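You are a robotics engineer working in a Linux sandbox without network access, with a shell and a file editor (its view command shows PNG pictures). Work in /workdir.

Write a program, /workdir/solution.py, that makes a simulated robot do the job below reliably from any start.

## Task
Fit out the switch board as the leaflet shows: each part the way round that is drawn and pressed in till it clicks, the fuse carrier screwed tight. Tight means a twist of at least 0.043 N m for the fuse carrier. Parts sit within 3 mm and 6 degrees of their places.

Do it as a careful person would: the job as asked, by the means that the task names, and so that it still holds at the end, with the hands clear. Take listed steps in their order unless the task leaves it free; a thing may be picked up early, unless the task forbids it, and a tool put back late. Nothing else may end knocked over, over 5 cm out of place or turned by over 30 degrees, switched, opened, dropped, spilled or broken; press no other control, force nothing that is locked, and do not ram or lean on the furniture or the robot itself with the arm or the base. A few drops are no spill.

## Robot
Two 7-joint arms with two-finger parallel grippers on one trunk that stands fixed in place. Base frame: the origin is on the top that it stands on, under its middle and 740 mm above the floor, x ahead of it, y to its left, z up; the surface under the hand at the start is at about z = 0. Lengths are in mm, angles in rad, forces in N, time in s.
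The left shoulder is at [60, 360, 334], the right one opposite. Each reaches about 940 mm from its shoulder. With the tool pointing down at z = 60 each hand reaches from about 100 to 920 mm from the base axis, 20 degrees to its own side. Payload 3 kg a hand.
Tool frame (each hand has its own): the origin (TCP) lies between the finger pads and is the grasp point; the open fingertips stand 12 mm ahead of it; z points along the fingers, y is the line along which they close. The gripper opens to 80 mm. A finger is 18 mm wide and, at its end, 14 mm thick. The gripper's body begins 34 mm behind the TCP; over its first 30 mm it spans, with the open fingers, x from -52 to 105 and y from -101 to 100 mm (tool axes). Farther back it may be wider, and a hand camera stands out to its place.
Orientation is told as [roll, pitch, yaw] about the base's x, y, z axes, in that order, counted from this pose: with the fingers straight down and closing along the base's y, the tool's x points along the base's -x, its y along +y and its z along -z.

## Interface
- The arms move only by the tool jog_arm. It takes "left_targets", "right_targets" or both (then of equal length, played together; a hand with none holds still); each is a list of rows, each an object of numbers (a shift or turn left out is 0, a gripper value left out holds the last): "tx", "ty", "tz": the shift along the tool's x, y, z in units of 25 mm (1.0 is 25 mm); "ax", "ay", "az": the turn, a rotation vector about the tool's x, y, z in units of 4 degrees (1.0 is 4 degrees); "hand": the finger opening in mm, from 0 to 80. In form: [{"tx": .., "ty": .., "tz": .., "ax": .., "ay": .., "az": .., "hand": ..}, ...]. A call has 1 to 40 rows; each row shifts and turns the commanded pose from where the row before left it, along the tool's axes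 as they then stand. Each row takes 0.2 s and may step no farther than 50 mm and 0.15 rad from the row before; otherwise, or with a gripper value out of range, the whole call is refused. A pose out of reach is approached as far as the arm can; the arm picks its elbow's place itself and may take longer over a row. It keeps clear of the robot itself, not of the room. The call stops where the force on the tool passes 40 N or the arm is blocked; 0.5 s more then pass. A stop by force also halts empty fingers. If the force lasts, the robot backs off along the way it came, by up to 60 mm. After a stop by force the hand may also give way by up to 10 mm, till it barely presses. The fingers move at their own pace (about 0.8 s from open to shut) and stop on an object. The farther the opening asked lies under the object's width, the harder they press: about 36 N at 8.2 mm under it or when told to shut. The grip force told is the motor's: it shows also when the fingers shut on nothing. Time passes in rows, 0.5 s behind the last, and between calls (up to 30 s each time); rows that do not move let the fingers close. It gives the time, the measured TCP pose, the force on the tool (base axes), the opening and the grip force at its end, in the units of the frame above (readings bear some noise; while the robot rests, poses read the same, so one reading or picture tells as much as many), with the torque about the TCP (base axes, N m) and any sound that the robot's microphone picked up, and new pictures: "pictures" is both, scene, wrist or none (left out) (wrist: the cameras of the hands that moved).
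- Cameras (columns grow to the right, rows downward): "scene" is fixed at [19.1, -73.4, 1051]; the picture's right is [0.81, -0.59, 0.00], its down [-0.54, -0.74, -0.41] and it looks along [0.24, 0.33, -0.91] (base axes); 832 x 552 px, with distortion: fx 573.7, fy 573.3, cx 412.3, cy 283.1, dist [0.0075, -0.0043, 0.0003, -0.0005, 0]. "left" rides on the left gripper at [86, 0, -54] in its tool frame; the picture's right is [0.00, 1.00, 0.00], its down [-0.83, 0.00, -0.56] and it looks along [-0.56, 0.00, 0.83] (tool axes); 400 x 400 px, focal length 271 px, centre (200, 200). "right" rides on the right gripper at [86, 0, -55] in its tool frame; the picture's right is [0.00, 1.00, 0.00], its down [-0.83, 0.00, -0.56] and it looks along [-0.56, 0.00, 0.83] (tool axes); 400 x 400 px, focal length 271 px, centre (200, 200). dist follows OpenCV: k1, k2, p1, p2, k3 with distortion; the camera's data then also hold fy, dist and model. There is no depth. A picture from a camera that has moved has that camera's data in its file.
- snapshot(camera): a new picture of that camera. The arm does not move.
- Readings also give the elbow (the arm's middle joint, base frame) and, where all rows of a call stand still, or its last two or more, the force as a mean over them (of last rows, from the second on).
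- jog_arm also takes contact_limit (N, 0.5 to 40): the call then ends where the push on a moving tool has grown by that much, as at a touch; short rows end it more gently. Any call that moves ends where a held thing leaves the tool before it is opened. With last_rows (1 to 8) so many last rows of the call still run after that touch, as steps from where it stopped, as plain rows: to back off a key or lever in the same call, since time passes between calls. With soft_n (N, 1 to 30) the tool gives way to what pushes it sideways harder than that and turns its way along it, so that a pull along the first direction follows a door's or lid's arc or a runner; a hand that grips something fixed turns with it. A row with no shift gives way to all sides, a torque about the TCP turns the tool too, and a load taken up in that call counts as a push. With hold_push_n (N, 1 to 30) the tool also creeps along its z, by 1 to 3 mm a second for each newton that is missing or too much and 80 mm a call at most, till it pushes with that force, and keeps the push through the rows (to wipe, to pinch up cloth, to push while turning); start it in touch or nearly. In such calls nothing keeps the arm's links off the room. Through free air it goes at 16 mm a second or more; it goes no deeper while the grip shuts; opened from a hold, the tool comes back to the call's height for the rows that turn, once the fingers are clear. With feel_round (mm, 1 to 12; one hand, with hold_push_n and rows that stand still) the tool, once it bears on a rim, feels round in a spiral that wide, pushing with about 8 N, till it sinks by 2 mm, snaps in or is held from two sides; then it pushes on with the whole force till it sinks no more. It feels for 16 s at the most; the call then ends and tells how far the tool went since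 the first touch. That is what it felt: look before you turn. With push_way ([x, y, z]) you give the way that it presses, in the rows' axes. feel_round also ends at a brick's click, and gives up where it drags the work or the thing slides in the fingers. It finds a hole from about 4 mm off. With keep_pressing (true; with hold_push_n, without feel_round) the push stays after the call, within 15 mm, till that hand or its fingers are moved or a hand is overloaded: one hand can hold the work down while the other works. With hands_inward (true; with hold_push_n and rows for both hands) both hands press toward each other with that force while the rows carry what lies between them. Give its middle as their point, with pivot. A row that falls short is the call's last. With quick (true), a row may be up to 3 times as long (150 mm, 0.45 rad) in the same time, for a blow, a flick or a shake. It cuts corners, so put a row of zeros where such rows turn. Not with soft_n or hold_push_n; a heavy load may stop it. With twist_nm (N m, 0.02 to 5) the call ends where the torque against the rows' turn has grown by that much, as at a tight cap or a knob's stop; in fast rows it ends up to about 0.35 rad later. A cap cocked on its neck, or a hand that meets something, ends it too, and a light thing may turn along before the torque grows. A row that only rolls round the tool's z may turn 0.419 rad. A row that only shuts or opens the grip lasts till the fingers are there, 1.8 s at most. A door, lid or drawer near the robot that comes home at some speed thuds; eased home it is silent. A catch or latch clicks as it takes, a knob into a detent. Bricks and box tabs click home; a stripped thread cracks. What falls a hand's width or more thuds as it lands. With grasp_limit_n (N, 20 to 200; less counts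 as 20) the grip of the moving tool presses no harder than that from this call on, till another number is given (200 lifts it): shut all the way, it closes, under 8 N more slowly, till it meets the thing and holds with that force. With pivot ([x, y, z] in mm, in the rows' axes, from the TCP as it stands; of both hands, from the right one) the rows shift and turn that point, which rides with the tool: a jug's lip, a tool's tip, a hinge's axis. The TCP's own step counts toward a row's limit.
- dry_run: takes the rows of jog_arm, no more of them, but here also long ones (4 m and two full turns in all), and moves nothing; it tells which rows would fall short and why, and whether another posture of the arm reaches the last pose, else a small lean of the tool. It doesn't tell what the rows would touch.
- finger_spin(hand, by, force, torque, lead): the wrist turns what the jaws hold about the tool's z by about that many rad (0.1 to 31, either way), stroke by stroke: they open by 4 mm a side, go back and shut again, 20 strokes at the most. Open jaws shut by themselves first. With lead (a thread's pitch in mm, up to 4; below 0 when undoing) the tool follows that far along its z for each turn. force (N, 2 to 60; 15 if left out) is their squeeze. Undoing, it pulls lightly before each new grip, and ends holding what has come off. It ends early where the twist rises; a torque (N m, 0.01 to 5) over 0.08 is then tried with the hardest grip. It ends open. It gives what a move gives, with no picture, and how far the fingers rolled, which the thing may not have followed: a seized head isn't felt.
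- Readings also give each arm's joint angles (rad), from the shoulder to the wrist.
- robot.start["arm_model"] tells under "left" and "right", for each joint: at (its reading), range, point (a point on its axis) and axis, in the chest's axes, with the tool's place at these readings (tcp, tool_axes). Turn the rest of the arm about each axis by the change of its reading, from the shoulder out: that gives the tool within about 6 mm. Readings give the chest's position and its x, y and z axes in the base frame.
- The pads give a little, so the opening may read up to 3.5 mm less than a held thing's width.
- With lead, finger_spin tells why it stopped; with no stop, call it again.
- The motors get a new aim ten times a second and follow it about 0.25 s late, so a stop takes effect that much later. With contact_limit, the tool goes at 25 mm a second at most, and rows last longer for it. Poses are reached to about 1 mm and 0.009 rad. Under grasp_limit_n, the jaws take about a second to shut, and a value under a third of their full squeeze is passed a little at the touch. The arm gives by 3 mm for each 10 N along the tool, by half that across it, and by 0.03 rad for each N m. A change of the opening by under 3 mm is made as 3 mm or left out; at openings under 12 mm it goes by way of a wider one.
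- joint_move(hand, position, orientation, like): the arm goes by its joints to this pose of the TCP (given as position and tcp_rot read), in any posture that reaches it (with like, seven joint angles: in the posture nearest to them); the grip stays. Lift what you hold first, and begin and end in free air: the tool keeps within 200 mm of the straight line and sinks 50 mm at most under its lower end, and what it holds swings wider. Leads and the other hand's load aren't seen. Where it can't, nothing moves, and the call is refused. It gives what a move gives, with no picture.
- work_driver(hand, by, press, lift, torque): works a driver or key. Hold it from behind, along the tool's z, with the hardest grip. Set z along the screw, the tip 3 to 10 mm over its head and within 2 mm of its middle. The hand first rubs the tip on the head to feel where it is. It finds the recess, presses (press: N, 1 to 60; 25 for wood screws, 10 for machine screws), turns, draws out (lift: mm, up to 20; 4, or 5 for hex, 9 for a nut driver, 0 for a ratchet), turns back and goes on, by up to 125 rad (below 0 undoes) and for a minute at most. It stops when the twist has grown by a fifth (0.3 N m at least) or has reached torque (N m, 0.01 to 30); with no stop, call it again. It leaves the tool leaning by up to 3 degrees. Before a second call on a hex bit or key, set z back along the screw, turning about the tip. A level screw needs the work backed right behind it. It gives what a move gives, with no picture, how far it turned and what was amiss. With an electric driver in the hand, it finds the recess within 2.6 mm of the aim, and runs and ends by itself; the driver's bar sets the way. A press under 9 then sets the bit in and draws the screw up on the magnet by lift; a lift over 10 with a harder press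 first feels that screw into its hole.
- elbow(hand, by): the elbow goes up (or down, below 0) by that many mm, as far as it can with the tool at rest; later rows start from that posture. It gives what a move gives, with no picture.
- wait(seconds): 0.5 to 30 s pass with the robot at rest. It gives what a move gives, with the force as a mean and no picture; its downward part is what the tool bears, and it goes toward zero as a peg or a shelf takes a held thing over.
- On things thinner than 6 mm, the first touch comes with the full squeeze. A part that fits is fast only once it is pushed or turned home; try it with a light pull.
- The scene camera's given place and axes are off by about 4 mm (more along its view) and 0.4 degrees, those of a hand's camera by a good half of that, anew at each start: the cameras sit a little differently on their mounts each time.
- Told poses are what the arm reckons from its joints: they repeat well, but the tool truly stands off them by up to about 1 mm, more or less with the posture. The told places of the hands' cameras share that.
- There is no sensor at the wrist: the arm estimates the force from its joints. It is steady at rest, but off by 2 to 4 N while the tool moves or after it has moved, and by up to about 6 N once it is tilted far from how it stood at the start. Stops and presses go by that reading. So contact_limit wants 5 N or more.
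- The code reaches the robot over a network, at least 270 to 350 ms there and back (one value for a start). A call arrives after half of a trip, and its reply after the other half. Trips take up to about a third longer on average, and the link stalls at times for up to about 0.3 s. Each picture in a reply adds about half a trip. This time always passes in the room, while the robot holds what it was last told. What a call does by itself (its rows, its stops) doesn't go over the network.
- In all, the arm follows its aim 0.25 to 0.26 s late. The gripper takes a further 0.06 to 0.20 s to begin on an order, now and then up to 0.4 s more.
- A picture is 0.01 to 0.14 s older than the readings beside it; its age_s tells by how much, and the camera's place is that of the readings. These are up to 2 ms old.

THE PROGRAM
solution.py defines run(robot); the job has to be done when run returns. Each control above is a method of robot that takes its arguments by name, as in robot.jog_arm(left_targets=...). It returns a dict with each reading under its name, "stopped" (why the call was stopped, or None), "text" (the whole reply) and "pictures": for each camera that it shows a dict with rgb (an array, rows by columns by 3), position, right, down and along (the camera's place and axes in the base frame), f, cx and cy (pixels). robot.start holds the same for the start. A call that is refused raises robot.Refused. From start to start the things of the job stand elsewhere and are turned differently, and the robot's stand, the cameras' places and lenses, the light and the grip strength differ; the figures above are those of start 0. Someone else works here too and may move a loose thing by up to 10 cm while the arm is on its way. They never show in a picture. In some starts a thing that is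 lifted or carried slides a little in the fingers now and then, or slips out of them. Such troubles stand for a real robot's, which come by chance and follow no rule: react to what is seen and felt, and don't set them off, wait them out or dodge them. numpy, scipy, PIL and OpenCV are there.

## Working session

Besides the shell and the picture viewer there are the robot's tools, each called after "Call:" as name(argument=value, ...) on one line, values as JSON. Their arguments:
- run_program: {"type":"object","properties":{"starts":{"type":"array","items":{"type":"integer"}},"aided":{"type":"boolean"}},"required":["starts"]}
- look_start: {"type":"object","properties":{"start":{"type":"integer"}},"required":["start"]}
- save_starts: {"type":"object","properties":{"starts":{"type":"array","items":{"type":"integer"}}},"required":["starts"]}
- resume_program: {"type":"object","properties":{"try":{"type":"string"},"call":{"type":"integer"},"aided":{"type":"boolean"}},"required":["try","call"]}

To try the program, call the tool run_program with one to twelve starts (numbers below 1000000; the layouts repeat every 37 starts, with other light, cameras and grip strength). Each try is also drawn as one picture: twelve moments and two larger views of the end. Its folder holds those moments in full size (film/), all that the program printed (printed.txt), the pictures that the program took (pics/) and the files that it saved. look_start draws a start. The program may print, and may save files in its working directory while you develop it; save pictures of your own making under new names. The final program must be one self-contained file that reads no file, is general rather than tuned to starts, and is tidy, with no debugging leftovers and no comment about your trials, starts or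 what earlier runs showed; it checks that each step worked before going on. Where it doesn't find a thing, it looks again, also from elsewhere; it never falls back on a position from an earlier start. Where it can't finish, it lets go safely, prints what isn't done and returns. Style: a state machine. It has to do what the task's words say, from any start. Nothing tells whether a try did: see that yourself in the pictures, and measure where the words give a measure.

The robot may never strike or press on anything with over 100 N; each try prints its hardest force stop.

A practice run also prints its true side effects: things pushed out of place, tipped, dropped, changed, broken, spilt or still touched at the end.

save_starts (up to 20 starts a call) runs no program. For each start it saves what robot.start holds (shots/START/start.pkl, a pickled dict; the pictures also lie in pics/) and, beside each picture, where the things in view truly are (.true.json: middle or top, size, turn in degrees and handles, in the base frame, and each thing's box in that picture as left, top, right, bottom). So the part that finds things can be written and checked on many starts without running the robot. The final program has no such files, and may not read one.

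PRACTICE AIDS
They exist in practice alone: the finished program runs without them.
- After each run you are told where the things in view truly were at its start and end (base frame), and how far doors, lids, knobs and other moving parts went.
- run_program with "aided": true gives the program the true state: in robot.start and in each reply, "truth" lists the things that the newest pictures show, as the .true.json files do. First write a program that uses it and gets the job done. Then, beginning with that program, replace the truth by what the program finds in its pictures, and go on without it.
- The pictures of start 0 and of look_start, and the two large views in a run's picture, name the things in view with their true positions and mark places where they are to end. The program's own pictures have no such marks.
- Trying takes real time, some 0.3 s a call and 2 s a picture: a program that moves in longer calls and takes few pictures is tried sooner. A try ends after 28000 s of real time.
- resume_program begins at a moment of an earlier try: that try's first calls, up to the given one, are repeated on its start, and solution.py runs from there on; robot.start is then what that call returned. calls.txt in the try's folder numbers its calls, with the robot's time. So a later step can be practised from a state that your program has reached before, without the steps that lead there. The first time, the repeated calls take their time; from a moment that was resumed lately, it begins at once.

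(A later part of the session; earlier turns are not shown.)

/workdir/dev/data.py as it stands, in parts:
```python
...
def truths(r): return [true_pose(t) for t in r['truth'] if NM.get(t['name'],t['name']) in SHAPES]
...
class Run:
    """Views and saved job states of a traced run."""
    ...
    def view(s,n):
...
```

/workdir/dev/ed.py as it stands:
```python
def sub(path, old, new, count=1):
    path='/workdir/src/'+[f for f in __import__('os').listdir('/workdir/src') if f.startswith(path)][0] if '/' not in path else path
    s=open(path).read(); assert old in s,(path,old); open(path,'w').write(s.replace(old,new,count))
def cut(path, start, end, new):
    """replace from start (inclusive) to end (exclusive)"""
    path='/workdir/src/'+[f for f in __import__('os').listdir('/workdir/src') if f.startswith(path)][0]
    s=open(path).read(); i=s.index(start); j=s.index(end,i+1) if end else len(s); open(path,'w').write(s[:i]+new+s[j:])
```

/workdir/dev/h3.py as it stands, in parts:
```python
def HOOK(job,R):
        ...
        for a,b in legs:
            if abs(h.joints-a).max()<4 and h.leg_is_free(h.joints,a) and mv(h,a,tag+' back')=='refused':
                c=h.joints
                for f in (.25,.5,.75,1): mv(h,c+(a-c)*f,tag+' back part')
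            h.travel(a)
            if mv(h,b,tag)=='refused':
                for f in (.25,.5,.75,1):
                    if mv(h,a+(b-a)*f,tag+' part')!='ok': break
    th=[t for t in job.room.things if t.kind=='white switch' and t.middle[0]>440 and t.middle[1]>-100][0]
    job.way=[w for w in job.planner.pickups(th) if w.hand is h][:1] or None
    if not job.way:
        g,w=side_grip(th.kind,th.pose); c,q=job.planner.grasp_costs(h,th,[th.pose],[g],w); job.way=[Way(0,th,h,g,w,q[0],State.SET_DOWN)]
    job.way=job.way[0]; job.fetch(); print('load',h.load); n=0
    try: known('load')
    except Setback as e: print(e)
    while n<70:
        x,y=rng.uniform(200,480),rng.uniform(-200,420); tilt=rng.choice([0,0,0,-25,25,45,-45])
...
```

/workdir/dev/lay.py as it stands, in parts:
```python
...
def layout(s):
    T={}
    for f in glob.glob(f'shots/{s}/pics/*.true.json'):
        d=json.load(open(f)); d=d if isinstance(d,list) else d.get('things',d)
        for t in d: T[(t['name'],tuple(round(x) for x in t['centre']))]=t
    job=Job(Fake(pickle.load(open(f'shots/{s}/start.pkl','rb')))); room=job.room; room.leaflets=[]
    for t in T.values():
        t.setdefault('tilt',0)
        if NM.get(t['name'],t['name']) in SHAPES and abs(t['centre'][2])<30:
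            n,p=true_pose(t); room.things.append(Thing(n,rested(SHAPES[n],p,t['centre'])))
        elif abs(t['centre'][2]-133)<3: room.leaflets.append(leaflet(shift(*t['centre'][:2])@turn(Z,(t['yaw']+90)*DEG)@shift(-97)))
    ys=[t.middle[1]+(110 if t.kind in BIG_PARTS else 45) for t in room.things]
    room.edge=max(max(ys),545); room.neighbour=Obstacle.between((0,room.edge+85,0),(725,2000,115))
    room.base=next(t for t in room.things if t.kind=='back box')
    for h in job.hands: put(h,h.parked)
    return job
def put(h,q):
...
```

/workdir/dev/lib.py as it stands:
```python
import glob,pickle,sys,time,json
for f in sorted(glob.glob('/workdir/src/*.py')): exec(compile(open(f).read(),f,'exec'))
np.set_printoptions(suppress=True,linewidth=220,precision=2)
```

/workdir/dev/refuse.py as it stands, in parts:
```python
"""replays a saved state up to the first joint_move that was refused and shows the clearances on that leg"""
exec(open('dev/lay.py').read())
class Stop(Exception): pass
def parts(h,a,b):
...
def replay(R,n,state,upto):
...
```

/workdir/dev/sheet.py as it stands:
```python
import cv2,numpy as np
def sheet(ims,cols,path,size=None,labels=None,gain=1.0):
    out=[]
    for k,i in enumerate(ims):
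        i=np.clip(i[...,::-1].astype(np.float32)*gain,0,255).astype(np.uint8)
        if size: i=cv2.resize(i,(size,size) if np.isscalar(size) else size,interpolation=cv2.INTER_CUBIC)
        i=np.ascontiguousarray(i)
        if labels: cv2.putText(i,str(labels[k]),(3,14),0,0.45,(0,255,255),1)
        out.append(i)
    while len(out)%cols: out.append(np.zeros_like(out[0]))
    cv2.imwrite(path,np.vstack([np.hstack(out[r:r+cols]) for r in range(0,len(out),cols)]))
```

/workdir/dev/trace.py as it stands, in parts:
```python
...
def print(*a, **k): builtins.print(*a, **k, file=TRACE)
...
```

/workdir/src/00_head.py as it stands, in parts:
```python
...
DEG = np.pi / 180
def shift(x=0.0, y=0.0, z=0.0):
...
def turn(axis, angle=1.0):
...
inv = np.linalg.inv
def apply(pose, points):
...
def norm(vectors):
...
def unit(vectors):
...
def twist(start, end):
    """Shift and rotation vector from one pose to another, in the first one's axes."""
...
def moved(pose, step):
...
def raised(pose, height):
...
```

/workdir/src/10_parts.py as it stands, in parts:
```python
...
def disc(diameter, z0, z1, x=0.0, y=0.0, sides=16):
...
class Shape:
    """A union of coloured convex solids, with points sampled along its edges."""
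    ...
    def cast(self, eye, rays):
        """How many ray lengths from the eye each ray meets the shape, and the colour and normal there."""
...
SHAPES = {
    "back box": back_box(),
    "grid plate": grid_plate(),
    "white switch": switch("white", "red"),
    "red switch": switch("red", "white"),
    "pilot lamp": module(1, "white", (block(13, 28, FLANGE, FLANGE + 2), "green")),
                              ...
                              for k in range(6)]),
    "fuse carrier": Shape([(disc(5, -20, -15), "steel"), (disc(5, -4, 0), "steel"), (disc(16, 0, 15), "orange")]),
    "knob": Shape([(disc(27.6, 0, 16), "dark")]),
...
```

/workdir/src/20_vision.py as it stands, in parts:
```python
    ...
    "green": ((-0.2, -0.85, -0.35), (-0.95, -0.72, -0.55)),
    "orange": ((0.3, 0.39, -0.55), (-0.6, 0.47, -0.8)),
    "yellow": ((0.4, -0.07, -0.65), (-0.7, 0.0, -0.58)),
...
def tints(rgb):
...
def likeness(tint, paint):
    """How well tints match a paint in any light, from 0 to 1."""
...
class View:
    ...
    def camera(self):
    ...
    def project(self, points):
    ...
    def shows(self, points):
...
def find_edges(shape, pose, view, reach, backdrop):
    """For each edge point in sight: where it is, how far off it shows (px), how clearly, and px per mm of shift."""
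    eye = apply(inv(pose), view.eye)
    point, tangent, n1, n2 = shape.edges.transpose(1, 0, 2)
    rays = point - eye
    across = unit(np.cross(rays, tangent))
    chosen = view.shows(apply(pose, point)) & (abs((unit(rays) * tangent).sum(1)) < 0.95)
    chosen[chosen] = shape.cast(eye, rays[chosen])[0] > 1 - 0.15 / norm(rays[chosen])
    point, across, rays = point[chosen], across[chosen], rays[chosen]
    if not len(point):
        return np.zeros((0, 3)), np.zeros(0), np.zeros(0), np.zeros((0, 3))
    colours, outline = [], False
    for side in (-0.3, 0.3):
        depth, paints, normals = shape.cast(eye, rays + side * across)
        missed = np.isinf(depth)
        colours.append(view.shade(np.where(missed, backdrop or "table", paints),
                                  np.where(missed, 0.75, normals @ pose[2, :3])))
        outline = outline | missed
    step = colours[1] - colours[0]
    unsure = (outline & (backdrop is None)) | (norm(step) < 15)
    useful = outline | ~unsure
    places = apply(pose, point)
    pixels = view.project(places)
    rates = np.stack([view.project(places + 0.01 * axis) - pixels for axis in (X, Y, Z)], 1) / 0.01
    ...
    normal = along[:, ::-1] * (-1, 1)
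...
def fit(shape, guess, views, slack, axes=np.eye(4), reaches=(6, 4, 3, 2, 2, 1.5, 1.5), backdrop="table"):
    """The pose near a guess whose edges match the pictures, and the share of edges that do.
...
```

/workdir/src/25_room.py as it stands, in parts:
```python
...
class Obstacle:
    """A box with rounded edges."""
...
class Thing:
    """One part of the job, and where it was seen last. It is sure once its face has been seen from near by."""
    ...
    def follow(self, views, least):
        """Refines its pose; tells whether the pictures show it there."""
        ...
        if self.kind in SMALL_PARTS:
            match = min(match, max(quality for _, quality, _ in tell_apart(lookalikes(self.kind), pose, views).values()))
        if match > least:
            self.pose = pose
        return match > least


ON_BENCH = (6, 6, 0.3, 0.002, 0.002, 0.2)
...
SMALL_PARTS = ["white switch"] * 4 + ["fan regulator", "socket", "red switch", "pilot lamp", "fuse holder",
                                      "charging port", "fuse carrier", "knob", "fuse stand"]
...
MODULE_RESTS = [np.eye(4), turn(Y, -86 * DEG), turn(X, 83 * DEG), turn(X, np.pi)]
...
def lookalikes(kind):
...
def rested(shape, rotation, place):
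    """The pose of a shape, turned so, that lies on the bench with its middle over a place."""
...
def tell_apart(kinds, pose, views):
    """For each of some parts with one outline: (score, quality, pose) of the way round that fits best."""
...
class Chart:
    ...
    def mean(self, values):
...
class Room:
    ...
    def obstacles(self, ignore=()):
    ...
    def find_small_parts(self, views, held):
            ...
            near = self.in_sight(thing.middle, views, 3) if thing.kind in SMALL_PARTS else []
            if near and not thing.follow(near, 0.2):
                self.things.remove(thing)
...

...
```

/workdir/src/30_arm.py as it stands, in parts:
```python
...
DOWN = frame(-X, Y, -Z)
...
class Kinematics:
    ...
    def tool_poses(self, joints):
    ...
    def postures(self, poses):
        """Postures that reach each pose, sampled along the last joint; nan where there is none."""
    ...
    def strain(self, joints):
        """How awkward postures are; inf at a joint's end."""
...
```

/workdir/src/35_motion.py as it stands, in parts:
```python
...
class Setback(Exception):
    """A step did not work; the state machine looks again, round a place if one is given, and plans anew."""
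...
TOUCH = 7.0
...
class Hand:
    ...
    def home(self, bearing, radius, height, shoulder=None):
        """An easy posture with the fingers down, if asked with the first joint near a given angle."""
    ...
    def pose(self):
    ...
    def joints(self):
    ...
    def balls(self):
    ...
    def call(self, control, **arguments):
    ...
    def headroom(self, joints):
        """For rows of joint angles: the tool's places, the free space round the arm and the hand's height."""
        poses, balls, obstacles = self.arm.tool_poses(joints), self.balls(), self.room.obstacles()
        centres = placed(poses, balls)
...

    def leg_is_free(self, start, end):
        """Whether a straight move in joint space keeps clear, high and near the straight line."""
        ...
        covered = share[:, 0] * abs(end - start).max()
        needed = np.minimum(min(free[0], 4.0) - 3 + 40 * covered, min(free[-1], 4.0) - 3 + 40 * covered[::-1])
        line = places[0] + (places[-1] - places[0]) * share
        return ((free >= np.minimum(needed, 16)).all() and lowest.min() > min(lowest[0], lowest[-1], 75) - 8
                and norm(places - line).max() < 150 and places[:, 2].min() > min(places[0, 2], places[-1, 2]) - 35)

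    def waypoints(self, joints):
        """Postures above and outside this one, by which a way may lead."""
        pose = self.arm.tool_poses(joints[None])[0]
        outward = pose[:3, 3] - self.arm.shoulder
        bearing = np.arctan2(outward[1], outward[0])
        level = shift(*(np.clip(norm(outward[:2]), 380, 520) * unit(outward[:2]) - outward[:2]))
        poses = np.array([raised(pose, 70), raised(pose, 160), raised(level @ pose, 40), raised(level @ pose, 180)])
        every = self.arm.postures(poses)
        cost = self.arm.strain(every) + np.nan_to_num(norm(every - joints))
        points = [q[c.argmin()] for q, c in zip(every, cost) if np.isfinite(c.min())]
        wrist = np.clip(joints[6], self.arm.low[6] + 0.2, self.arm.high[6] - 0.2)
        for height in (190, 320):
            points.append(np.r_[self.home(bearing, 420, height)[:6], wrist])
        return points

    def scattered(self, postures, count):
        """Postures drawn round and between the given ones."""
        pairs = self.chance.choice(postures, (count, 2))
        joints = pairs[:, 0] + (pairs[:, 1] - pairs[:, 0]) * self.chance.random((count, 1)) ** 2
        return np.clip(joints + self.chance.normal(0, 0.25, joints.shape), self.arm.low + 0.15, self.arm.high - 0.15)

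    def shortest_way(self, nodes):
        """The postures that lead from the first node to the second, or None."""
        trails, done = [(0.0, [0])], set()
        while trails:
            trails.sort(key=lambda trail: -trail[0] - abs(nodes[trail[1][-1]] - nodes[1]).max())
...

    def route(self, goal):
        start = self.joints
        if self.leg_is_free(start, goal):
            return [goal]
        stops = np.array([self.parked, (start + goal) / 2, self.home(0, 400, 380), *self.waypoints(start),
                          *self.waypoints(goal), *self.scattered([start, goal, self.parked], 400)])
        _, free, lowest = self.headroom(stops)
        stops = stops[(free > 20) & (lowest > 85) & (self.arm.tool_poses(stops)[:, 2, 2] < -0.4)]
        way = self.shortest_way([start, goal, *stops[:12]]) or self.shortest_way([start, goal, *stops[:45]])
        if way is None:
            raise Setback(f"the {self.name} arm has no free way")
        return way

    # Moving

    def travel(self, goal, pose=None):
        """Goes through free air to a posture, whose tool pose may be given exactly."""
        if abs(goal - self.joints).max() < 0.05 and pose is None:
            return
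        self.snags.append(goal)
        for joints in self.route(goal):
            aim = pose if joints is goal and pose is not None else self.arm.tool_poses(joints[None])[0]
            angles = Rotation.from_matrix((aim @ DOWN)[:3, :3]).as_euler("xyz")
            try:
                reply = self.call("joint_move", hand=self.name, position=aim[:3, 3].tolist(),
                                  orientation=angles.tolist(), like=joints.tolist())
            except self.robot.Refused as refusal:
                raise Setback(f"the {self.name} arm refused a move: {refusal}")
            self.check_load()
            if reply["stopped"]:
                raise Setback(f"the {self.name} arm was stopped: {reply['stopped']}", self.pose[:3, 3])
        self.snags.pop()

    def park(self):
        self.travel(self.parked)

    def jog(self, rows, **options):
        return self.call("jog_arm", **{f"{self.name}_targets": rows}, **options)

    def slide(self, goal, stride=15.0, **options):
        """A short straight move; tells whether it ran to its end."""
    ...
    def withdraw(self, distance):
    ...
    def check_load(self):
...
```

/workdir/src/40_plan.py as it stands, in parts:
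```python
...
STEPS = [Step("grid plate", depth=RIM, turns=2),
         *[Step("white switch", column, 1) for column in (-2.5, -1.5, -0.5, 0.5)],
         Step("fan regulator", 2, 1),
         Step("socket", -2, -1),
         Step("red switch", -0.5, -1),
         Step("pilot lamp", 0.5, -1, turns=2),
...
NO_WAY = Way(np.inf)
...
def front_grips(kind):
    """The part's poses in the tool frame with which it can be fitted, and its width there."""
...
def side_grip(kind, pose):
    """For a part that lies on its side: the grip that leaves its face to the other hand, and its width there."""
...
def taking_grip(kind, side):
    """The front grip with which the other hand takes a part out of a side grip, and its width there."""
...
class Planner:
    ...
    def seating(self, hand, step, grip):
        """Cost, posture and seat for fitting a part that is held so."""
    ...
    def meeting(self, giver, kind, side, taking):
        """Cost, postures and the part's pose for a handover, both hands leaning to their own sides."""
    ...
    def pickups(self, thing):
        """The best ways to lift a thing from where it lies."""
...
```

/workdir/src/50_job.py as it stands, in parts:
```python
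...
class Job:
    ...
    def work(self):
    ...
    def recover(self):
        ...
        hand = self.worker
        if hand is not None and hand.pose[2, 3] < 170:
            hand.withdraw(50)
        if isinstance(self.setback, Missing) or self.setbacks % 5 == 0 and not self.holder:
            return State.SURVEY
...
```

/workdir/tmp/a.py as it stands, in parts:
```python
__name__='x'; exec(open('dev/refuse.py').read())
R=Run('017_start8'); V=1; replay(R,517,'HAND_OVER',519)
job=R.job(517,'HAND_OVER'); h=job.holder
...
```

View /tmp/a.png

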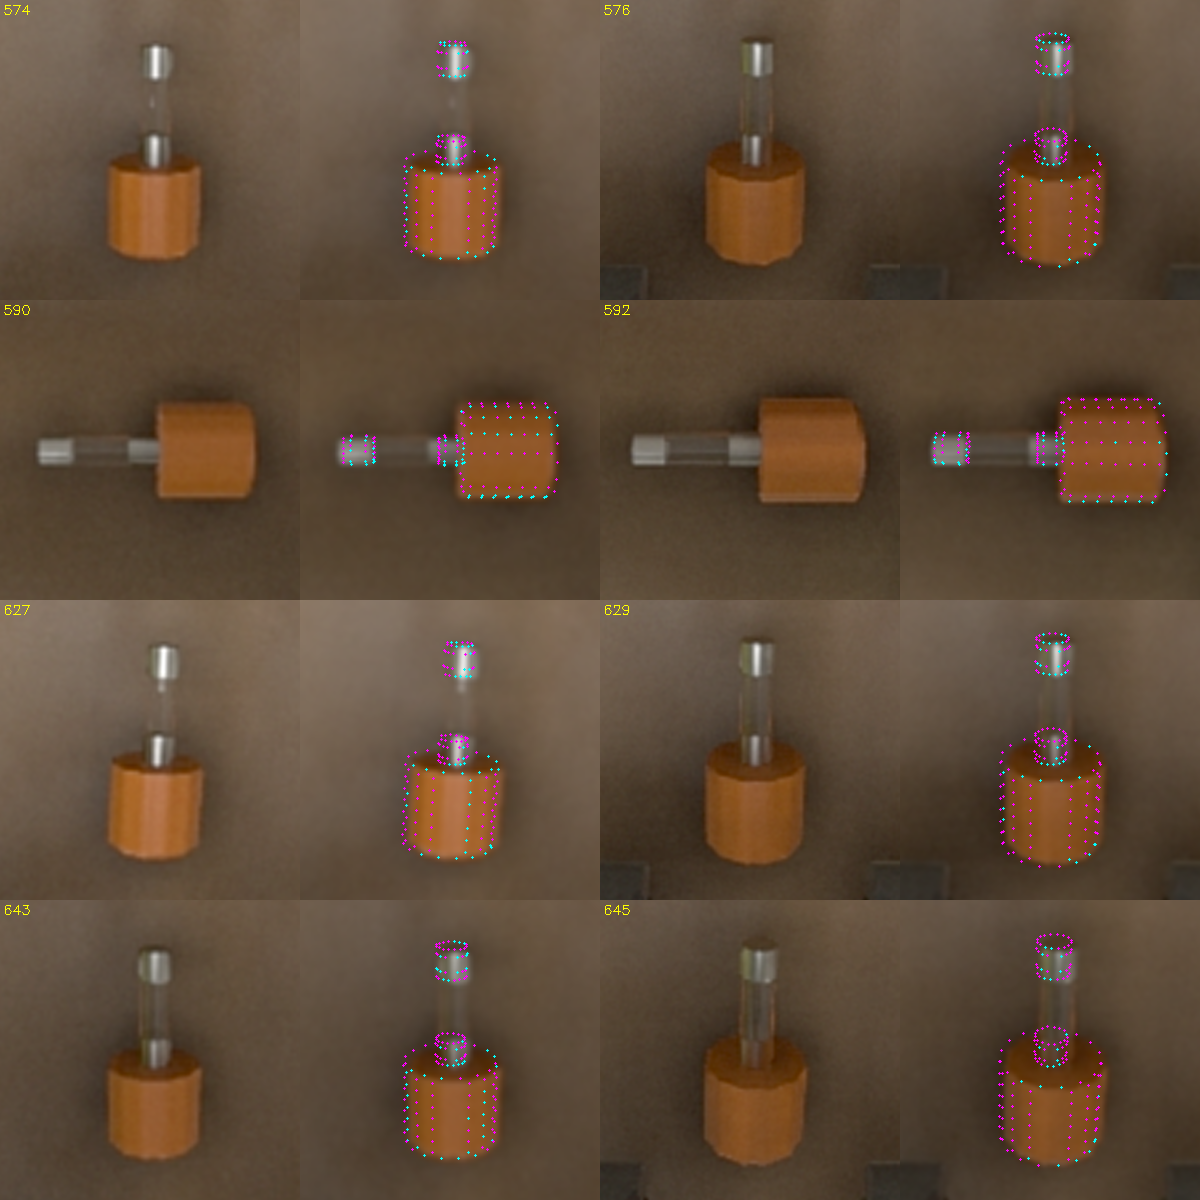

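```bash
cd /workdir && cat > /tmp/c2.py <<'EOF'
exec(open('dev/data.py').read())
R=Run('017_start8')
for n in (574,576,590,592,627,629,643,645):
    v=R.view(n); T=[p for k,p in truths(v.rec) if k=='fuse carrier'][0]; sh=SHAPES['fuse carrier']
    ys,xs=np.mgrid[0:400,0:400]; rays=np.c_[(xs.ravel()-v.centre[0])/v.focal,(ys.ravel()-v.centre[1])/v.focal,np.ones(160000)]@v.camera[:3,:3].T
    a=v.project(apply(T,sh.corners)); k=((xs>a[:,0].min())&(xs<a[:,0].max())&(ys>a[:,1].min())&(ys<a[:,1].max())).ravel()
    d,c,nn=sh.cast(apply(inv(T),v.eye),rays[k]@T[:3,:3]); lab=np.zeros(160000,np.uint8); lab[k]=(c=='orange')+2*(c=='steel'); lab=lab.reshape(400,400)
    t=tints(v.image)-v.hand.bench
    for L in (1,2):
        m=cv2.erode(np.uint8(lab==L),np.ones((5,5) if L==1 else (3,3)))>0; tt=t[m]; o=np.argsort(tt[:,0]); q=[tt[o[int(len(o)*a):int(len(o)*b)]].mean(0) for a,b in((0,.15),(.4,.6),(.85,1))]
        print(n,L,*q,'like %.2f'%likeness(tt,'orange' if L==1 else 'steel').mean(),end=' | ')
    m=(cv2.dilate(np.uint8(lab>0),np.ones((15,15)))>0)&(cv2.dilate(np.uint8(lab>0),np.ones((7,7)))==0); print('ring',t[m].mean(0),'%.2f'%likeness(t[m],'table').mean())
EOF
python3 /tmp/c2.py; ls runs/006_start1 runs/009_start0 | head -30; cat dev/det.py
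```

```text
574 1 [-0.62  0.43 -0.74] [-0.18  0.44 -0.81] [-0.    0.36 -0.34] like 0.64 | 574 2 [-0.62 -0.04 -0.08] [ 0.14 -0.19  0.18] [ 0.72 -0.22  0.24] like 0.55 | ring [-0.52  0.   -0.01] 0.72
576 1 [-1.03  0.49 -0.84] [-0.46  0.44 -0.83] [-0.32  0.39 -0.57] like 0.66 | 576 2 [-0.87  0.12 -0.19] [-0.36 -0.14 -0.04] [ 0.4  -0.21  0.22] like 0.28 | ring [-0.81  0.03 -0.06] 0.37
590 1 [-0.59  0.45 -0.8 ] [-0.34  0.43 -0.78] [-0.28  0.42 -0.61] like 0.89 | 590 2 [-0.44 -0.06  0.06] [-0.08 -0.16  0.15] [ 0.25 -0.21  0.2 ] like 0.64 | ring [-0.84  0.05 -0.11] 0.20
592 1 [-0.76  0.5  -0.85] [-0.42  0.41 -0.6 ] [-0.3   0.42 -0.61] like 0.77 | 592 2 [-0.56 -0.05  0.03] [-0.13 -0.15  0.14] [ 0.11 -0.2   0.18] like 0.59 | ring [-1.    0.05 -0.13] 0.09
627 1 [-0.52  0.41 -0.69] [-0.1   0.43 -0.77] [ 0.09  0.35 -0.31] like 0.67 | 627 2 [-0.66  0.01 -0.12] [ 0.2  -0.19  0.16] [ 0.8  -0.23  0.24] like 0.44 | ring [-0.43  0.   -0.01] 0.77
629 1 [-1.02  0.49 -0.85] [-0.46  0.44 -0.85] [-0.29  0.4  -0.56] like 0.69 | 629 2 [-0.91  0.14 -0.33] [-0.3  -0.15 -0.05] [ 0.48 -0.22  0.22] like 0.26 | ring [-0.79  0.03 -0.06] 0.39
643 1 [-0.99  0.48 -0.81] [-0.33  0.43 -0.77] [-0.21  0.39 -0.47] like 0.68 | 643 2 [-0.9   0.04 -0.34] [-0.26 -0.15  0.06] [ 0.26 -0.21  0.19] like 0.35 | ring [-0.71  0.02 -0.05] 0.50
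645 1 [-1.09  0.5  -0.93] [-0.5   0.42 -0.69] [-0.38  0.41 -0.66] like 0.62 | 645 2 [-0.96  0.21 -0.42] [-0.68  0.08 -0.12] [-0.07 -0.2   0.15] like 0.16 | ring [-0.87  0.04 -0.09] 0.25
runs/006_start1:
calls.txt
film
film.png
log.pkl
pics
printed.txt
solution.py

runs/009_start0:
calls.txt
film
film.png
log.pkl
pics
printed.txt
solution.py
exec(open('dev/data.py').read())
import time,glob
def test(path,draw=True):
    L,hs=load(path); S=[r for r in L if r['tag']=='survey']; vs=[r['v'].cover_fingers() for r in S]; t0=time.time()
    for h in hs.values():
        own=[v for v in vs if v.hand is h]
        if own: calibrate(h,own)
    room=Room([(60,360,334),(60,-360,334)],(0,0,1100)); t1=time.time()
    b=find_box(vs); p=find_plate(vs,16.); t2=time.time()
    room.things=[Thing(k,T) for k,T in (('back box',b),('grid plate',p)) if T is not None]
    edge=room.chart_furniture(vs); D=room.chart_parts(vs,SMALL_PARTS,edge); t3=time.time()
    print(path,'edge',edge,'leaf',[apply(o.pose,(-165,0,85))[:2].round().tolist() for o in room.leaflets[1:]],'t %.1f %.1f %.1f'%(t1-t0,t2-t1,t3-t2),len(D),'clutter',len(room.clutter),'mounts',*[h.mount[:3,3] for h in hs.values()])
    T={}
    for r in S:
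        for n,P in truths(r): T[n,tuple(P[:3,3].round())]=P
    left=list(SMALL_PARTS)+['back box','grid plate']; out=[]
    for t in room.things:
        left.remove(t.kind); c=[(norm(apply(P,SHAPES[n].middle)-t.middle),n,P) for (n,_),P in T.items()]; d,n,P=min(c,key=lambda a:a[0])
        q=[r[t.kind] for m,r in D if t.kind in r and r[t.kind][2] is t.pose]; q='q%.2f'%q[0][1] if q else ''
        ang=norm(twist(P,t.pose)[3:])/DEG
        if n in('knob','fuse carrier'): ang=np.arccos(np.clip(P[:3,2]@t.pose[:3,2],-1,1))/DEG
        if n in('back box','pilot lamp','charging port'): ang=min(ang,norm(twist(P@turn(Z,np.pi),t.pose)[3:])/DEG)
        if n=='fuse stand': ang=abs((ang+45)%90-45)
        out.append(f'{t.kind[:9]} {q} '+('?%s'%t.middle[:2].round() if d>25 else '%.1f %.0f'%(d,ang)+('' if n==t.kind else ' IS '+n)+(' !!' if d>3 or ang>8 else '')))
    print('  ','; '.join(out),'MISSING' if left else '',left or '')
    rest=[(m[:2].round().tolist(),k,round(r[k][0]),float(round(r[k][1],2))) for m,r in D if all(norm(m-t.middle)>20 for t in room.things) for k in [max(r,key=lambda k:r[k][0])] if r[k][1]>.35]
    print('   rest',rest[:6])
    ch=Chart(vs,10.); im=np.exp(ch.mean(ch.tints[...,0]))[...,None]*np.array([90,90,90])*ch.known[...,None]; im=np.ascontiguousarray(np.uint8(np.clip(im,0,255))); im[ch.bare()]//=np.array([1,2,4],np.uint8)
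    for o,c in [(t.obstacle(),(0,255,0)) for t in room.things]+[(o,(255,0,0)) for o in room.clutter]+[(o,(0,0,255)) for o in room.leaflets]:
        q=o.corners(); q=np.c_[(q[:,1]-ch.YS[0])/3,(q[:,0]-ch.XS[0])/3]; cv2.polylines(im,[cv2.convexHull(np.int32(q))],True,c,1)
    return im[::-1,::-1]
if __name__=='__main__':
    ims=[test(p) for a in sys.argv[1:] for p in sorted(glob.glob(f'runs/{a}/log.pkl'))]
    sheet(ims,3,'tmp/a.png')
```

```bash
cd /workdir && cat > /tmp/c3.py <<'EOF'
exec(open('dev/refuse.py').read().split("V=0")[0]); V=1
R=Run('017_start8')
T={}
for r in R.looks.values():
    for t in r['truth'] or []:
        if NM.get(t['name'],t['name']) not in SHAPES and max(t['size'])>60: T[t['name'],tuple(t['centre'])]=t
for t in T.values(): print(t)
job=R.job(517,'HAND_OVER')
for o in job.room.leaflets: print(apply(o.pose,(0,0,85)),o.half)
replay(R,517,'HAND_OVER',521)
for s in range(0,25):
    T={}
    for f in glob.glob(f'shots/{s}/pics/*.true.json'):
        d=json.load(open(f)); d=d if isinstance(d,list) else d.get('things',d)
        for t in d:
            if t['name']=='leaflet' or t['centre'][2]>100: T[t['name'],tuple(t['centre']),tuple(t['size']),t['yaw']]=1
    print(s,list(T))
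EOF
python3 /tmp/c3.py
```

```text
{'name': 'leaflet', 'centre': [642.0, 108.0, 133.0], 'size': [420.0, 193.0, 265.0], 'yaw': -93.0, 'tilt': 0, 'foot_top_z': [0.0, 265.0]}
{'name': 'drive', 'centre': [382.0, 595.0, 58.0], 'size': [7.0, 70.0, 100.0], 'yaw': -180.0, 'tilt': 0, 'foot_top_z': [8.0, 108.0]}
{'name': 'drive', 'centre': [382.0, 695.0, 58.0], 'size': [7.0, 70.0, 100.0], 'yaw': -180.0, 'tilt': 0, 'foot_top_z': [8.0, 108.0]}
{'name': 'network card', 'centre': [329.0, 694.0, 36.0], 'size': [14.0, 68.0, 56.0], 'yaw': 180.0, 'tilt': 1, 'foot_top_z': [8.0, 64.0]}
{'name': 'key chart', 'centre': [587.0, -510.0, 133.0], 'size': [420.0, 193.0, 265.0], 'yaw': -90.0, 'tilt': 0, 'foot_top_z': [0.0, 265.0]}
{'name': 'leaflet', 'centre': [648.0, 99.0, 133.0], 'size': [420.0, 193.0, 265.0], 'yaw': -92.0, 'tilt': 0, 'foot_top_z': [0.0, 265.0]}
{'name': 'key chart', 'centre': [587.0, -513.0, 133.0], 'size': [420.0, 193.0, 265.0], 'yaw': -90.0, 'tilt': 0, 'foot_top_z': [0.0, 265.0]}
[ 526.98 1608.    133.49] [ 165. 1000.   85.]
[648.93 108.62 133.49] [165. 210.  85.]
[ 594.98 -500.    133.49] [165. 210.  85.]
518 left [ 0.93  0.45 -0.07  2.17  0.06  0.52  1.82] -> [-0.1  -0.31  0.63  2.66 -1.3   0.83  0.93] [426. -66.  83.] [492. 234. 281.] 
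     mast L 121@0,5 H 297@39,44 | foot3 L 317@0,5 H 263@0,41 | foot6 L 224@39,5 H 226@39,41 | own LL 114@39,3,0 HL 224@39,0,44 | other 293@0,10,1 | dev 21 sink 0
519 left [-0.1  -0.31  0.63  2.66 -1.3   0.83  0.93] -> [-1.17  0.62  1.15  2.3  -1.43  0.46  0.19] [492. 234. 281.] [623. 323. 163.] 
     mast L 168@2,5 H 297@0,44 | foot3 L 488@0,5 H 440@0,44 | foot6 L 224@0,5 H 226@0,41 | own LL 114@0,3,0 HL 224@0,0,44 | other 429@0,5,6 | dev 60 sink 18
520 left [-1.17  0.62  1.15  2.3  -1.43  0.46  0.19] -> [-0.9   1.14  1.3   2.49 -1.38  0.29 -0.16] [623. 323. 163.] [420.   0. 180.] 
     mast L 235@39,0 H 289@39,30 | foot3 L 508@39,5 H 358@39,0 | foot6 L 208@39,1 H 279@39,44 | own LL 128@39,4,0 HL 240@39,0,44 | other 484@39,10,1 | dev 39 sink 19
0 [('leaflet', (647.0, 287.0, 133.0), (420.0, 193.0, 265.0), -88.0)]
1 [('leaflet', (642.0, 130.0, 133.0), (420.0, 193.0, 265.0), -90.0)]
2 [('leaflet', (642.0, 197.0, 133.0), (420.0, 193.0, 265.0), -88.0)]
3 [('leaflet', (649.0, 134.0, 133.0), (420.0, 193.0, 265.0), -91.0)]
4 [('leaflet', (644.0, 232.0, 133.0), (420.0, 193.0, 265.0), -89.0)]
5 [('leaflet', (638.0, 449.0, 133.0), (420.0, 193.0, 265.0), -94.0), ('key chart', (587.0, -210.0, 133.0), (420.0, 193.0, 265.0), -90.0)]
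6 [('key chart', (587.0, -110.0, 133.0), (420.0, 193.0, 265.0), -90.0)]
7 [('leaflet', (588.0, 56.0, 133.0), (420.0, 193.0, 265.0), -90.0)]
8 [('leaflet', (642.0, 108.0, 133.0), (420.0, 193.0, 265.0), -93.0)]
9 [('leaflet', (643.0, 479.0, 133.0), (420.0, 193.0, 265.0), -90.0)]
10 [('leaflet', (641.0, 117.0, 133.0), (420.0, 193.0, 265.0), -93.0)]
11 [('leaflet', (592.0, 80.0, 133.0), (420.0, 193.0, 265.0), -90.0), ('key chart', (537.0, -560.0, 133.0), (420.0, 193.0, 265.0), -90.0)]
12 [('leaflet', (592.0, 130.0, 133.0), (420.0, 193.0, 265.0), -90.0), ('key chart', (537.0, -510.0, 133.0), (420.0, 193.0, 265.0), -90.0)]
13 [('leaflet', (641.0, 203.0, 133.0), (420.0, 193.0, 265.0), -87.0)]
14 [('leaflet', (593.0, 101.0, 133.0), (420.0, 193.0, 265.0), -89.0), ('key chart', (537.0, -560.0, 133.0), (420.0, 193.0, 265.0), -90.0)]
15 [('key chart', (587.0, -310.0, 133.0), (420.0, 193.0, 265.0), -90.0), ('leaflet', (642.0, 330.0, 133.0), (420.0, 193.0, 265.0), -90.0)]
16 []
17 [('leaflet', (647.0, 232.0, 133.0), (420.0, 193.0, 265.0), -91.0)]
18 [('leaflet', (637.0, 438.0, 133.0), (420.0, 193.0, 265.0), -93.0)]
19 [('key chart', (587.0, -210.0, 133.0), (420.0, 193.0, 265.0), -90.0)]
20 [('leaflet', (633.0, 100.0, 133.0), (420.0, 193.0, 265.0), -90.0)]
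21 [('leaflet', (646.0, 129.0, 133.0), (420.0, 193.0, 265.0), -92.0)]
22 [('leaflet', (595.0, 157.0, 133.0), (420.0, 193.0, 265.0), -89.0)]
23 [('leaflet', (644.0, 63.0, 133.0), (420.0, 193.0, 265.0), -92.0)]
24 [('leaflet', (642.0, 130.0, 133.0), (420.0, 193.0, 265.0), -90.0)]
```

```bash
cd /workdir
cat > /tmp/e1.py <<'EOF'
exec(open('dev/ed.py').read())
sub('20','"orange": ((0.3, 0.39, -0.55), (-0.6, 0.47, -0.8)),','"orange": ((0.3, 0.39, -0.55), (-0.6, 0.47, -0.8), (-1.05, 0.5, -0.86), (-0.1, 0.38, -0.45)),')
sub('20','''    chosen = view.shows(apply(pose, point)) & (abs((unit(rays) * tangent).sum(1)) < 0.95)
''','''    sharp = ((n1 * n2).sum(1) < 0.8) | ((rays * n1).sum(1) * (rays * n2).sum(1) < 0)
    chosen = sharp & view.shows(apply(pose, point)) & (abs((unit(rays) * tangent).sum(1)) < 0.95)
''')
sub('10','''Shape([(disc(5, -20, -15), "steel"), (disc(5, -4, 0), "steel"), (disc(16, 0, 15), "orange")]),''',
'''Shape([(disc(5, -20, -15), "steel"), (disc(5, -5, 0), "steel"), (disc(15.8, 0, 15), "orange")]),''')
sub('25','''            match = min(match, max(quality for _, quality, _ in tell_apart(lookalikes(self.kind), pose, views).values()))
''','''            findings = tell_apart(lookalikes(self.kind), pose, views).values()
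            match = min(match, 0.2 + max(quality for _, quality, _ in findings))
''')
sub('25','not thing.follow(near, 0.2)','not thing.follow(near, 0.3)')
EOF
python3 /tmp/e1.py; cat > /tmp/c1.py <<'EOF'
exec(open('dev/data.py').read())
R=Run('017_start8')
for d in (15.4,15.8,16.2):
  sh=Shape([(disc(5, -20, -15), "steel"), (disc(5, -5, 0), "steel"), (disc(d, 0, 15), "orange")]); print(d)
  for n in (574,576,590,592,627,629,643,645,660,678):
    v=R.view(n); T=[p for k,p in truths(v.rec) if k=='fuse carrier'][0]
    P,s=fit(sh,T@shift(0,1,1)@turn(X,.05),[v],ON_BENCH,reaches=(8,6,4,3,2,1.5,1.5)); q=tell_apart(['fuse carrier'],P,[v])['fuse carrier'][1]
    print(n,'%.2f %.2f'%(s,q),apply(P,sh.middle)-apply(T,sh.middle),'%.1f'%(twist(T,P)[3]/DEG))
EOF
python3 /tmp/c1.py
cat > /tmp/c4.py <<'EOF'
exec(open('dev/refuse.py').read().split("V=0")[0]); V=1
for run,n,st in (('017_start8',463,'INSERT'),('017_start21',40,'INSERT')):
    R=Run(run); job=R.job(n,st); print([k for k in R.saves if abs(k[0]-n)<3])
    for h in job.hands: print(h.name,h.joints,h.pose[:3,3],h.load and h.load.kind,[x.round(0) for x in h.headroom(h.joints[None])], h.parked)
    h=job.holder; c,q,seat=job.planner.seating(h,job.step,h.grip); print(c,q,h.headroom(q[None]))
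    p=h.partner; print('partner leg',p.leg_is_free(p.joints,p.parked), parts(p,p.joints,p.parked))
    share=np.linspace(0,1,12)[:,None]; print(p.headroom(p.joints+(p.parked-p.joints)*share)[1:])
    put(p,p.parked); print(h.headroom(h.joints+(q-h.joints)*share)[1:])
EOF
python3 /tmp/c4.py
```

```text
15.4
574 0.44 0.52 [-0.62 -0.31 -0.02] 2.0
576 0.58 0.41 [ 1.08 -0.14 -0.05] 1.8
590 0.62 0.47 [-0.06  0.58 -0.01] -0.9
592 0.54 0.31 [-0.28  0.3   0.01] -0.6
627 0.46 0.61 [-0.17 -0.2  -0.04] 2.7
629 0.52 0.44 [ 0.83 -0.08 -0.03] 1.4
643 0.55 0.56 [ 0.64 -0.42 -0.03] 0.8
645 0.46 0.34 [ 0.93 -0.45 -0.02] 0.5
660 0.58 0.42 [-0.32  0.78 -0.01] -0.4
678 0.61 0.56 [-0.15  0.69 -0.01] -0.8
15.8
574 0.46 0.48 [-0.77 -0.32 -0.02] 1.5
576 0.40 0.39 [ 1.1  -0.1  -0.03] 4.3
590 0.62 0.48 [ 0.09  0.58 -0.01] -0.5
592 0.52 0.32 [-0.14  0.31 -0.  ] -0.2
627 0.44 0.51 [-0.49 -0.22 -0.03] 1.7
629 0.24 0.22 [-1.19 -0.35 -0.01] 0.2
643 0.54 0.57 [ 0.57 -0.41 -0.03] 0.5
645 0.41 0.34 [ 0.95 -0.42 -0.05] 0.6
660 0.55 0.42 [-0.18  0.81 -0.01] -0.1
678 0.68 0.58 [-0.04  0.68 -0.01] -0.3
16.2
574 0.62 0.67 [ 0.86 -0.15 -0.03] 2.7
576 0.24 0.22 [-1.1  -0.33 -0.01] 0.3
590 0.62 0.44 [ 0.6   0.51 -0.01] 1.5
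592 0.51 0.33 [-0.    0.31 -0.01] 0.3
627 0.42 0.49 [-0.61 -0.22 -0.03] 1.3
629 0.25 0.21 [-1.2  -0.33 -0.  ] 0.1
643 0.52 0.56 [ 0.54 -0.37 -0.04] 0.4
645 0.42 0.35 [ 1.01 -0.4  -0.06] 0.8
660 0.56 0.40 [ 0.35  0.78 -0.01] 2.0
678 0.67 0.58 [ 0.12  0.69 -0.02] 0.1
[(463, 'CHOOSE'), (463, 'INSERT'), (463, 'RECOVER')]
right [ 0.7  -0.1  -0.16  2.64  1.31  0.61 -2.17] [420.  -88.7 197.1] fuse holder [array([[421., -89., 198.]]), array([7.]), array([163.])] [-0.21 -0.8   0.    2.47  0.    1.47 -0.  ]
left [-0.89  0.98  1.41  2.51 -1.09  0.23 -0.26] [419.9 -20.6 229.5] None [array([[420., -21., 229.]]), array([18.]), array([188.])] [ 0.42 -1.28 -0.74  2.35 -0.75  1.88  0.85]
0.12006916528608937 [ 1.02  0.43 -0.02  2.    0.    0.7  -0.75] (array([[388.73, 151.39, 140.99]]), array([-91.82]), array([106.41]))
partner leg False mast L 198@22,5 H 287@0,30 | foot3 L 490@0,5 H 344@0,0 | foot6 L 223@39,1 H 255@39,41 | own LL 127@0,4,0 HL 163@39,1,41 | other 238@0,10,13 | dev 254 sink 155
(array([ 17.99,  32.71, -15.39,  19.61,  69.19, 135.53, 157.42, 198.73, 226.68, 200.2 , 176.15, 155.03]), array([188.05, 110.7 ,  64.18,  66.69, 118.95, 204.23, 295.59, 385.73, 457.44, 484.71, 475.95, 437.99]))
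(array([129.68, 114.74, 100.16,  85.76,  73.82,  65.62,  59.37,  52.91,  46.35,  39.79,  33.31,  27.  ]), array([163.37, 165.67, 161.46, 156.56, 151.08, 145.16, 138.92, 132.46, 125.9 , 119.33, 112.85, 106.41]))
[(40, 'CHOOSE'), (40, 'INSERT'), (40, 'RECOVER'), (41, 'CHOOSE'), (41, 'INSERT')]
right [-0.21 -0.8  -0.    2.47 -0.    1.47  0.  ] [ 363.1 -424.6  450.2] None [array([[ 363., -425.,  450.]]), array([83.]), array([438.])] [-0.21 -0.8   0.    2.47 -0.    1.47  0.  ]
left [ 1.32  0.37 -1.3   2.77  0.95  0.44 -0.7 ] [413.6 427.7  86.7] grid plate [array([[413., 428.,  87.]]), array([43.]), array([69.])] [ 0.42 -1.28 -0.74  2.35 -0.74  1.88  0.85]
1.776207698880797 [-1.3   0.97  1.58  2.72 -1.28  1.03 -0.34] (array([[381.05, 188.93, 128.29]]), array([61.99]), array([111.13]))
partner leg True mast L 180@39,6 H 430@0,41 | foot3 L 268@0,0 H 242@0,41 | foot6 L 601@39,1 H 698@0,29 | own LL 129@0,4,0 HL 202@0,0,41 | other 398@39,11,5 | dev 0 sink 0
(array([83.28, 83.28, 83.29, 83.29, 83.29, 83.29, 83.3 , 83.3 , 83.3 , 83.3 , 83.31, 83.31]), array([437.84, 437.86, 437.87, 437.89, 437.9 , 437.91, 437.93, 437.94, 437.96, 437.97, 437.99, 438.  ]))
(array([  43.24,   11.36,  -38.89,  -84.93, -120.94, -140.01, -141.15, -125.21,  -93.16,  -44.64,  -26.18,   61.99]), array([  69.07,   11.36,  -38.89,  -84.93, -120.94, -140.01, -141.15, -125.21,  -93.16,  -44.64,   22.52,  111.13]))
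```

```bash
cd /workdir && cat > /tmp/e1.py <<'EOF'
exec(open('dev/ed.py').read())
sub('20','''    step = colours[1] - colours[0]
''','''    step = colours[1] - colours[0]
    hue = colours[1] / colours[1].mean(1, keepdims=True) - colours[0] / colours[0].mean(1, keepdims=True)
    step = np.where((outline & (norm(hue) > 0.55))[:, None], 50 * hue, step)
''')
sub('10','disc(15.8, 0, 15)','disc(15.6, 0, 15)')
cut('35','    def waypoints(self, joints):','    def scattered(','''    def waypoints(self, joints):
        """Postures above, behind and outside this one, by which a way may lead."""
        pose = self.arm.tool_poses(joints[None])[0]
        outward = pose[:3, 3] - self.arm.shoulder
        bearing = np.arctan2(outward[1], outward[0])
        level = shift(*(np.clip(norm(outward[:2]), 380, 480) * unit(outward[:2]) - outward[:2]))
        poses = np.array([raised(pose, 70), raised(pose @ shift(z=-90), 70), raised(level @ pose, 60),
                          raised(level @ pose, 190)])
        every = self.arm.postures(poses)
        cost = self.arm.strain(every) + np.nan_to_num(norm(every - joints))
        points = [q[c.argmin()] for q, c in zip(every, cost) if np.isfinite(c.min())]
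        wrist = np.clip(joints[6], self.arm.low[6] + 0.2, self.arm.high[6] - 0.2)
        homes = [np.r_[self.home(bearing, 400, height)[:6], wrist] for height in (220, 340)]
        return points + homes + [self.between(points[-1], homes[-1])] * bool(points)

    def between(self, start, end):
        """The posture midway between two, with the tool brought midway between their poses."""
        poses, middle = self.arm.tool_poses(np.array([start, end])), (start + end) / 2
        joints = self.arm.follow(middle[None], moved(poses[0], twist(*poses) / 2)[None])
        return joints[0] if np.isfinite(self.arm.strain(joints)[0]) else middle

''')
cut('35','    def route(self, goal):','    def park(self):','''    def route(self, goal):
        start = self.joints
        if self.leg_is_free(start, goal):
            return [goal]
        stops = np.array([self.between(start, goal), self.home(0, 400, 380), *self.waypoints(start), *self.waypoints(goal)])
        _, free, lowest = self.headroom(stops)
        stops = list(stops[(free > 20) & (lowest > 75)])
        for count in (0, 25, 50):
            way = self.shortest_way([start, goal, *stops, *self.scattered([start, goal, *stops], count)])
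            if way is not None:
                return way
        raise Setback(f"the {self.name} arm has no free way")

    # Moving

    def travel(self, goal, pose=None):
        """Goes through free air to a posture, whose tool pose may be given exactly."""
        self.snags.append(goal)
        for joints in self.route(goal):
            self.swing(joints, pose if joints is goal else None)
        self.snags.pop()

    def swing(self, joints, pose=None, halvings=2):
        """One straight leg in joint space, in shorter pieces if the robot refuses it whole."""
        aim = self.arm.tool_poses(joints[None])[0] if pose is None else pose
        angles = Rotation.from_matrix((aim @ DOWN)[:3, :3]).as_euler("xyz")
        try:
            reply = self.call("joint_move", hand=self.name, position=aim[:3, 3].tolist(), orientation=angles.tolist(),
                              like=joints.tolist())
        except self.robot.Refused as refusal:
            if not halvings:
                self.relax()
                raise Setback(f"the {self.name} arm refused a move: {refusal}")
            self.swing((self.joints + joints) / 2, None, halvings - 1)
            return self.swing(joints, pose, halvings - 1)
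        self.check_load()
        if reply["stopped"]:
            raise Setback(f"the {self.name} arm was stopped: {reply['stopped']}", self.pose[:3, 3])

    def relax(self):
        """Brings the joints away from their ends."""
        joints = np.clip(self.joints, self.arm.low + 0.08, self.arm.high - 0.08)
        if abs(joints - self.joints).max() > 0.05:
            self.slide(self.arm.tool_poses(joints[None])[0], contact_limit=TOUCH)

''')
sub('35','''        self.travel(self.parked)
''','''        if abs(self.parked - self.joints).max() > 0.2:
            self.travel(self.parked)
''')
cut('35','    def scattered(','    def shortest_way(','''    def scattered(self, postures, count):
        """Postures in the open, drawn round and between the given ones."""
        pairs = self.chance.choice(postures, (20 * count + 1, 2))
        joints = pairs[:, 0] + (pairs[:, 1] - pairs[:, 0]) * self.chance.random((len(pairs), 1))
        joints = np.clip(joints + self.chance.normal(0, 0.2, joints.shape), self.arm.low + 0.15, self.arm.high - 0.15)
        places, free, lowest = self.headroom(joints)
        pointing_down = self.arm.tool_poses(joints)[:, 2, 2] < -0.4
        return joints[(free > 40) & (lowest > 110) & (places[:, 0] < 510) & pointing_down][:count]

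''')
sub('35','np.minimum(needed, 16)','np.minimum(needed, 24)')
sub('35','poses, balls, obstacles = self.arm.tool_poses(joints), self.balls(), self.room.obstacles()',
 'poses, balls = self.arm.tool_poses(joints), self.balls()\n        obstacles = self.room.obstacles() + [Obstacle(sheet.pose, sheet.half, 15) for sheet in self.room.leaflets]')
sub('35','needed = np.minimum(min(free[0], 4.0) - 3 + 40 * covered, min(free[-1], 4.0) - 3 + 40 * covered[::-1])',
 'needed = np.minimum(min(free[0], 8.0) - 3 + 40 * covered, min(free[-1], 8.0) - 3 + 40 * covered[::-1])')
sub('50','''        if hand is not None and hand.pose[2, 3] < 170:
            hand.withdraw(50)
''','''        if hand is not None:
            _, free, lowest = hand.headroom(hand.joints[None])
            if free[0] < 10 or lowest[0] < 45:
                hand.withdraw(50)
''')
EOF
python3 /tmp/e1.py; python3 /tmp/c1.py | sed -n 1,22p
cat > dev/routes.py <<'EOF'
exec(open('dev/lay.py').read())
rng=np.random.default_rng(0); res=[]
for s in map(int,sys.argv[1:]):
    job=layout(s); P=job.planner; room=job.room
    for h in job.hands:
        Q=[h.parked]
        for t in room.things:
            if t.kind in SMALL_PARTS and t.kind!='fuse stand':
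                ws=[w for w in P.pickups(t) if w.hand is h and w.cost<5]; Q+=[w.posture for w in ws[:1]]
        th=Thing('white switch',rested(SHAPES['white switch'],MODULE_RESTS[1],(0,0))); g,_=side_grip(th.kind,th.pose); tk,_=taking_grip(th.kind,g)
        Q+=[P.meeting(h,th.kind,g,tk)[1],P.meeting(h.partner,th.kind,g,tk)[2]]
        for st in STEPS[1:11:3]:
            for g in front_grips(st.kind)[0]:
                c,q,_=P.seating(h,st,g)
                if c<4: Q.append(q)
        for k in range(25):
            a,b=rng.choice(len(Q),2,replace=False); put(h,Q[a]); t0=time.time()
            try: n=len(h.route(Q[b]))
            except Setback: n=0; print(s,h.name,Q[a],Q[b],*[x.round() for x in h.headroom(np.array([Q[a],Q[b]]))[1:]],h.arm.tool_poses(np.array([Q[a],Q[b]]))[:,:3,3].round().ravel())
            res.append((n,time.time()-t0))
        put(h,h.parked)
res=np.array(res); print(np.bincount(res[:,0].astype(int)),res[:,1].mean(),res[:,1].max())
EOF
python3 dev/routes.py 0 5 8 11 21
```

```text
15.4
574 0.75 0.69 [ 0.71 -0.21 -0.01] 0.5
576 0.68 0.43 [ 0.82 -0.14 -0.03] 0.5
590 0.80 0.49 [-0.    0.56  0.  ] -0.5
592 0.60 0.32 [-0.21  0.29  0.01] -0.3
627 0.79 0.70 [ 0.92 -0.11 -0.02] -0.1
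629 0.68 0.44 [ 0.73 -0.13 -0.02] 0.4
643 0.71 0.56 [ 0.57 -0.42 -0.02] 0.5
645 0.54 0.34 [ 0.94 -0.44  0.  ] 0.5
660 0.75 0.42 [-0.27  0.75 -0.  ] 0.3
678 0.70 0.58 [-0.1   0.67 -0.01] -0.4
15.8
574 0.75 0.69 [ 0.72 -0.19 -0.04] 0.6
576 0.71 0.43 [ 0.83 -0.13 -0.05] 0.4
590 0.78 0.48 [ 0.02  0.57 -0.02] -0.3
592 0.68 0.32 [-0.05  0.3   0.02] 0.2
627 0.75 0.69 [ 0.95 -0.09 -0.06] 0.0
629 0.73 0.44 [ 0.75 -0.11 -0.05] 0.4
643 0.74 0.56 [ 0.6  -0.4  -0.04] 0.6
645 0.62 0.35 [ 0.88 -0.42 -0.03] 0.2
660 0.74 0.42 [-0.17  0.75 -0.02] 0.7
678 0.77 0.58 [ 0.04  0.67 -0.01] 0.0
[  0 168  60  13   9] 0.14261579990386963 5.985506296157837
```

```bash
cd /workdir && sed -i 's/disc(15.6, 0, 15)/disc(15.8, 0, 15)/' src/10_parts.py && cat > dev/h4.py <<'EOF'
def HOOK(job,R):
    first=[STEPS[i] for i in (0,9,11,5,12)]; STEPS[:]=first+[s for s in STEPS if s not in first]
    job.planner.preparation=lambda: NO_WAY
    job.work()
EOF
python3 dev/mk.py stop=CHOOSE,5 hook=dev/h4.py
```

```text
(no output)
```

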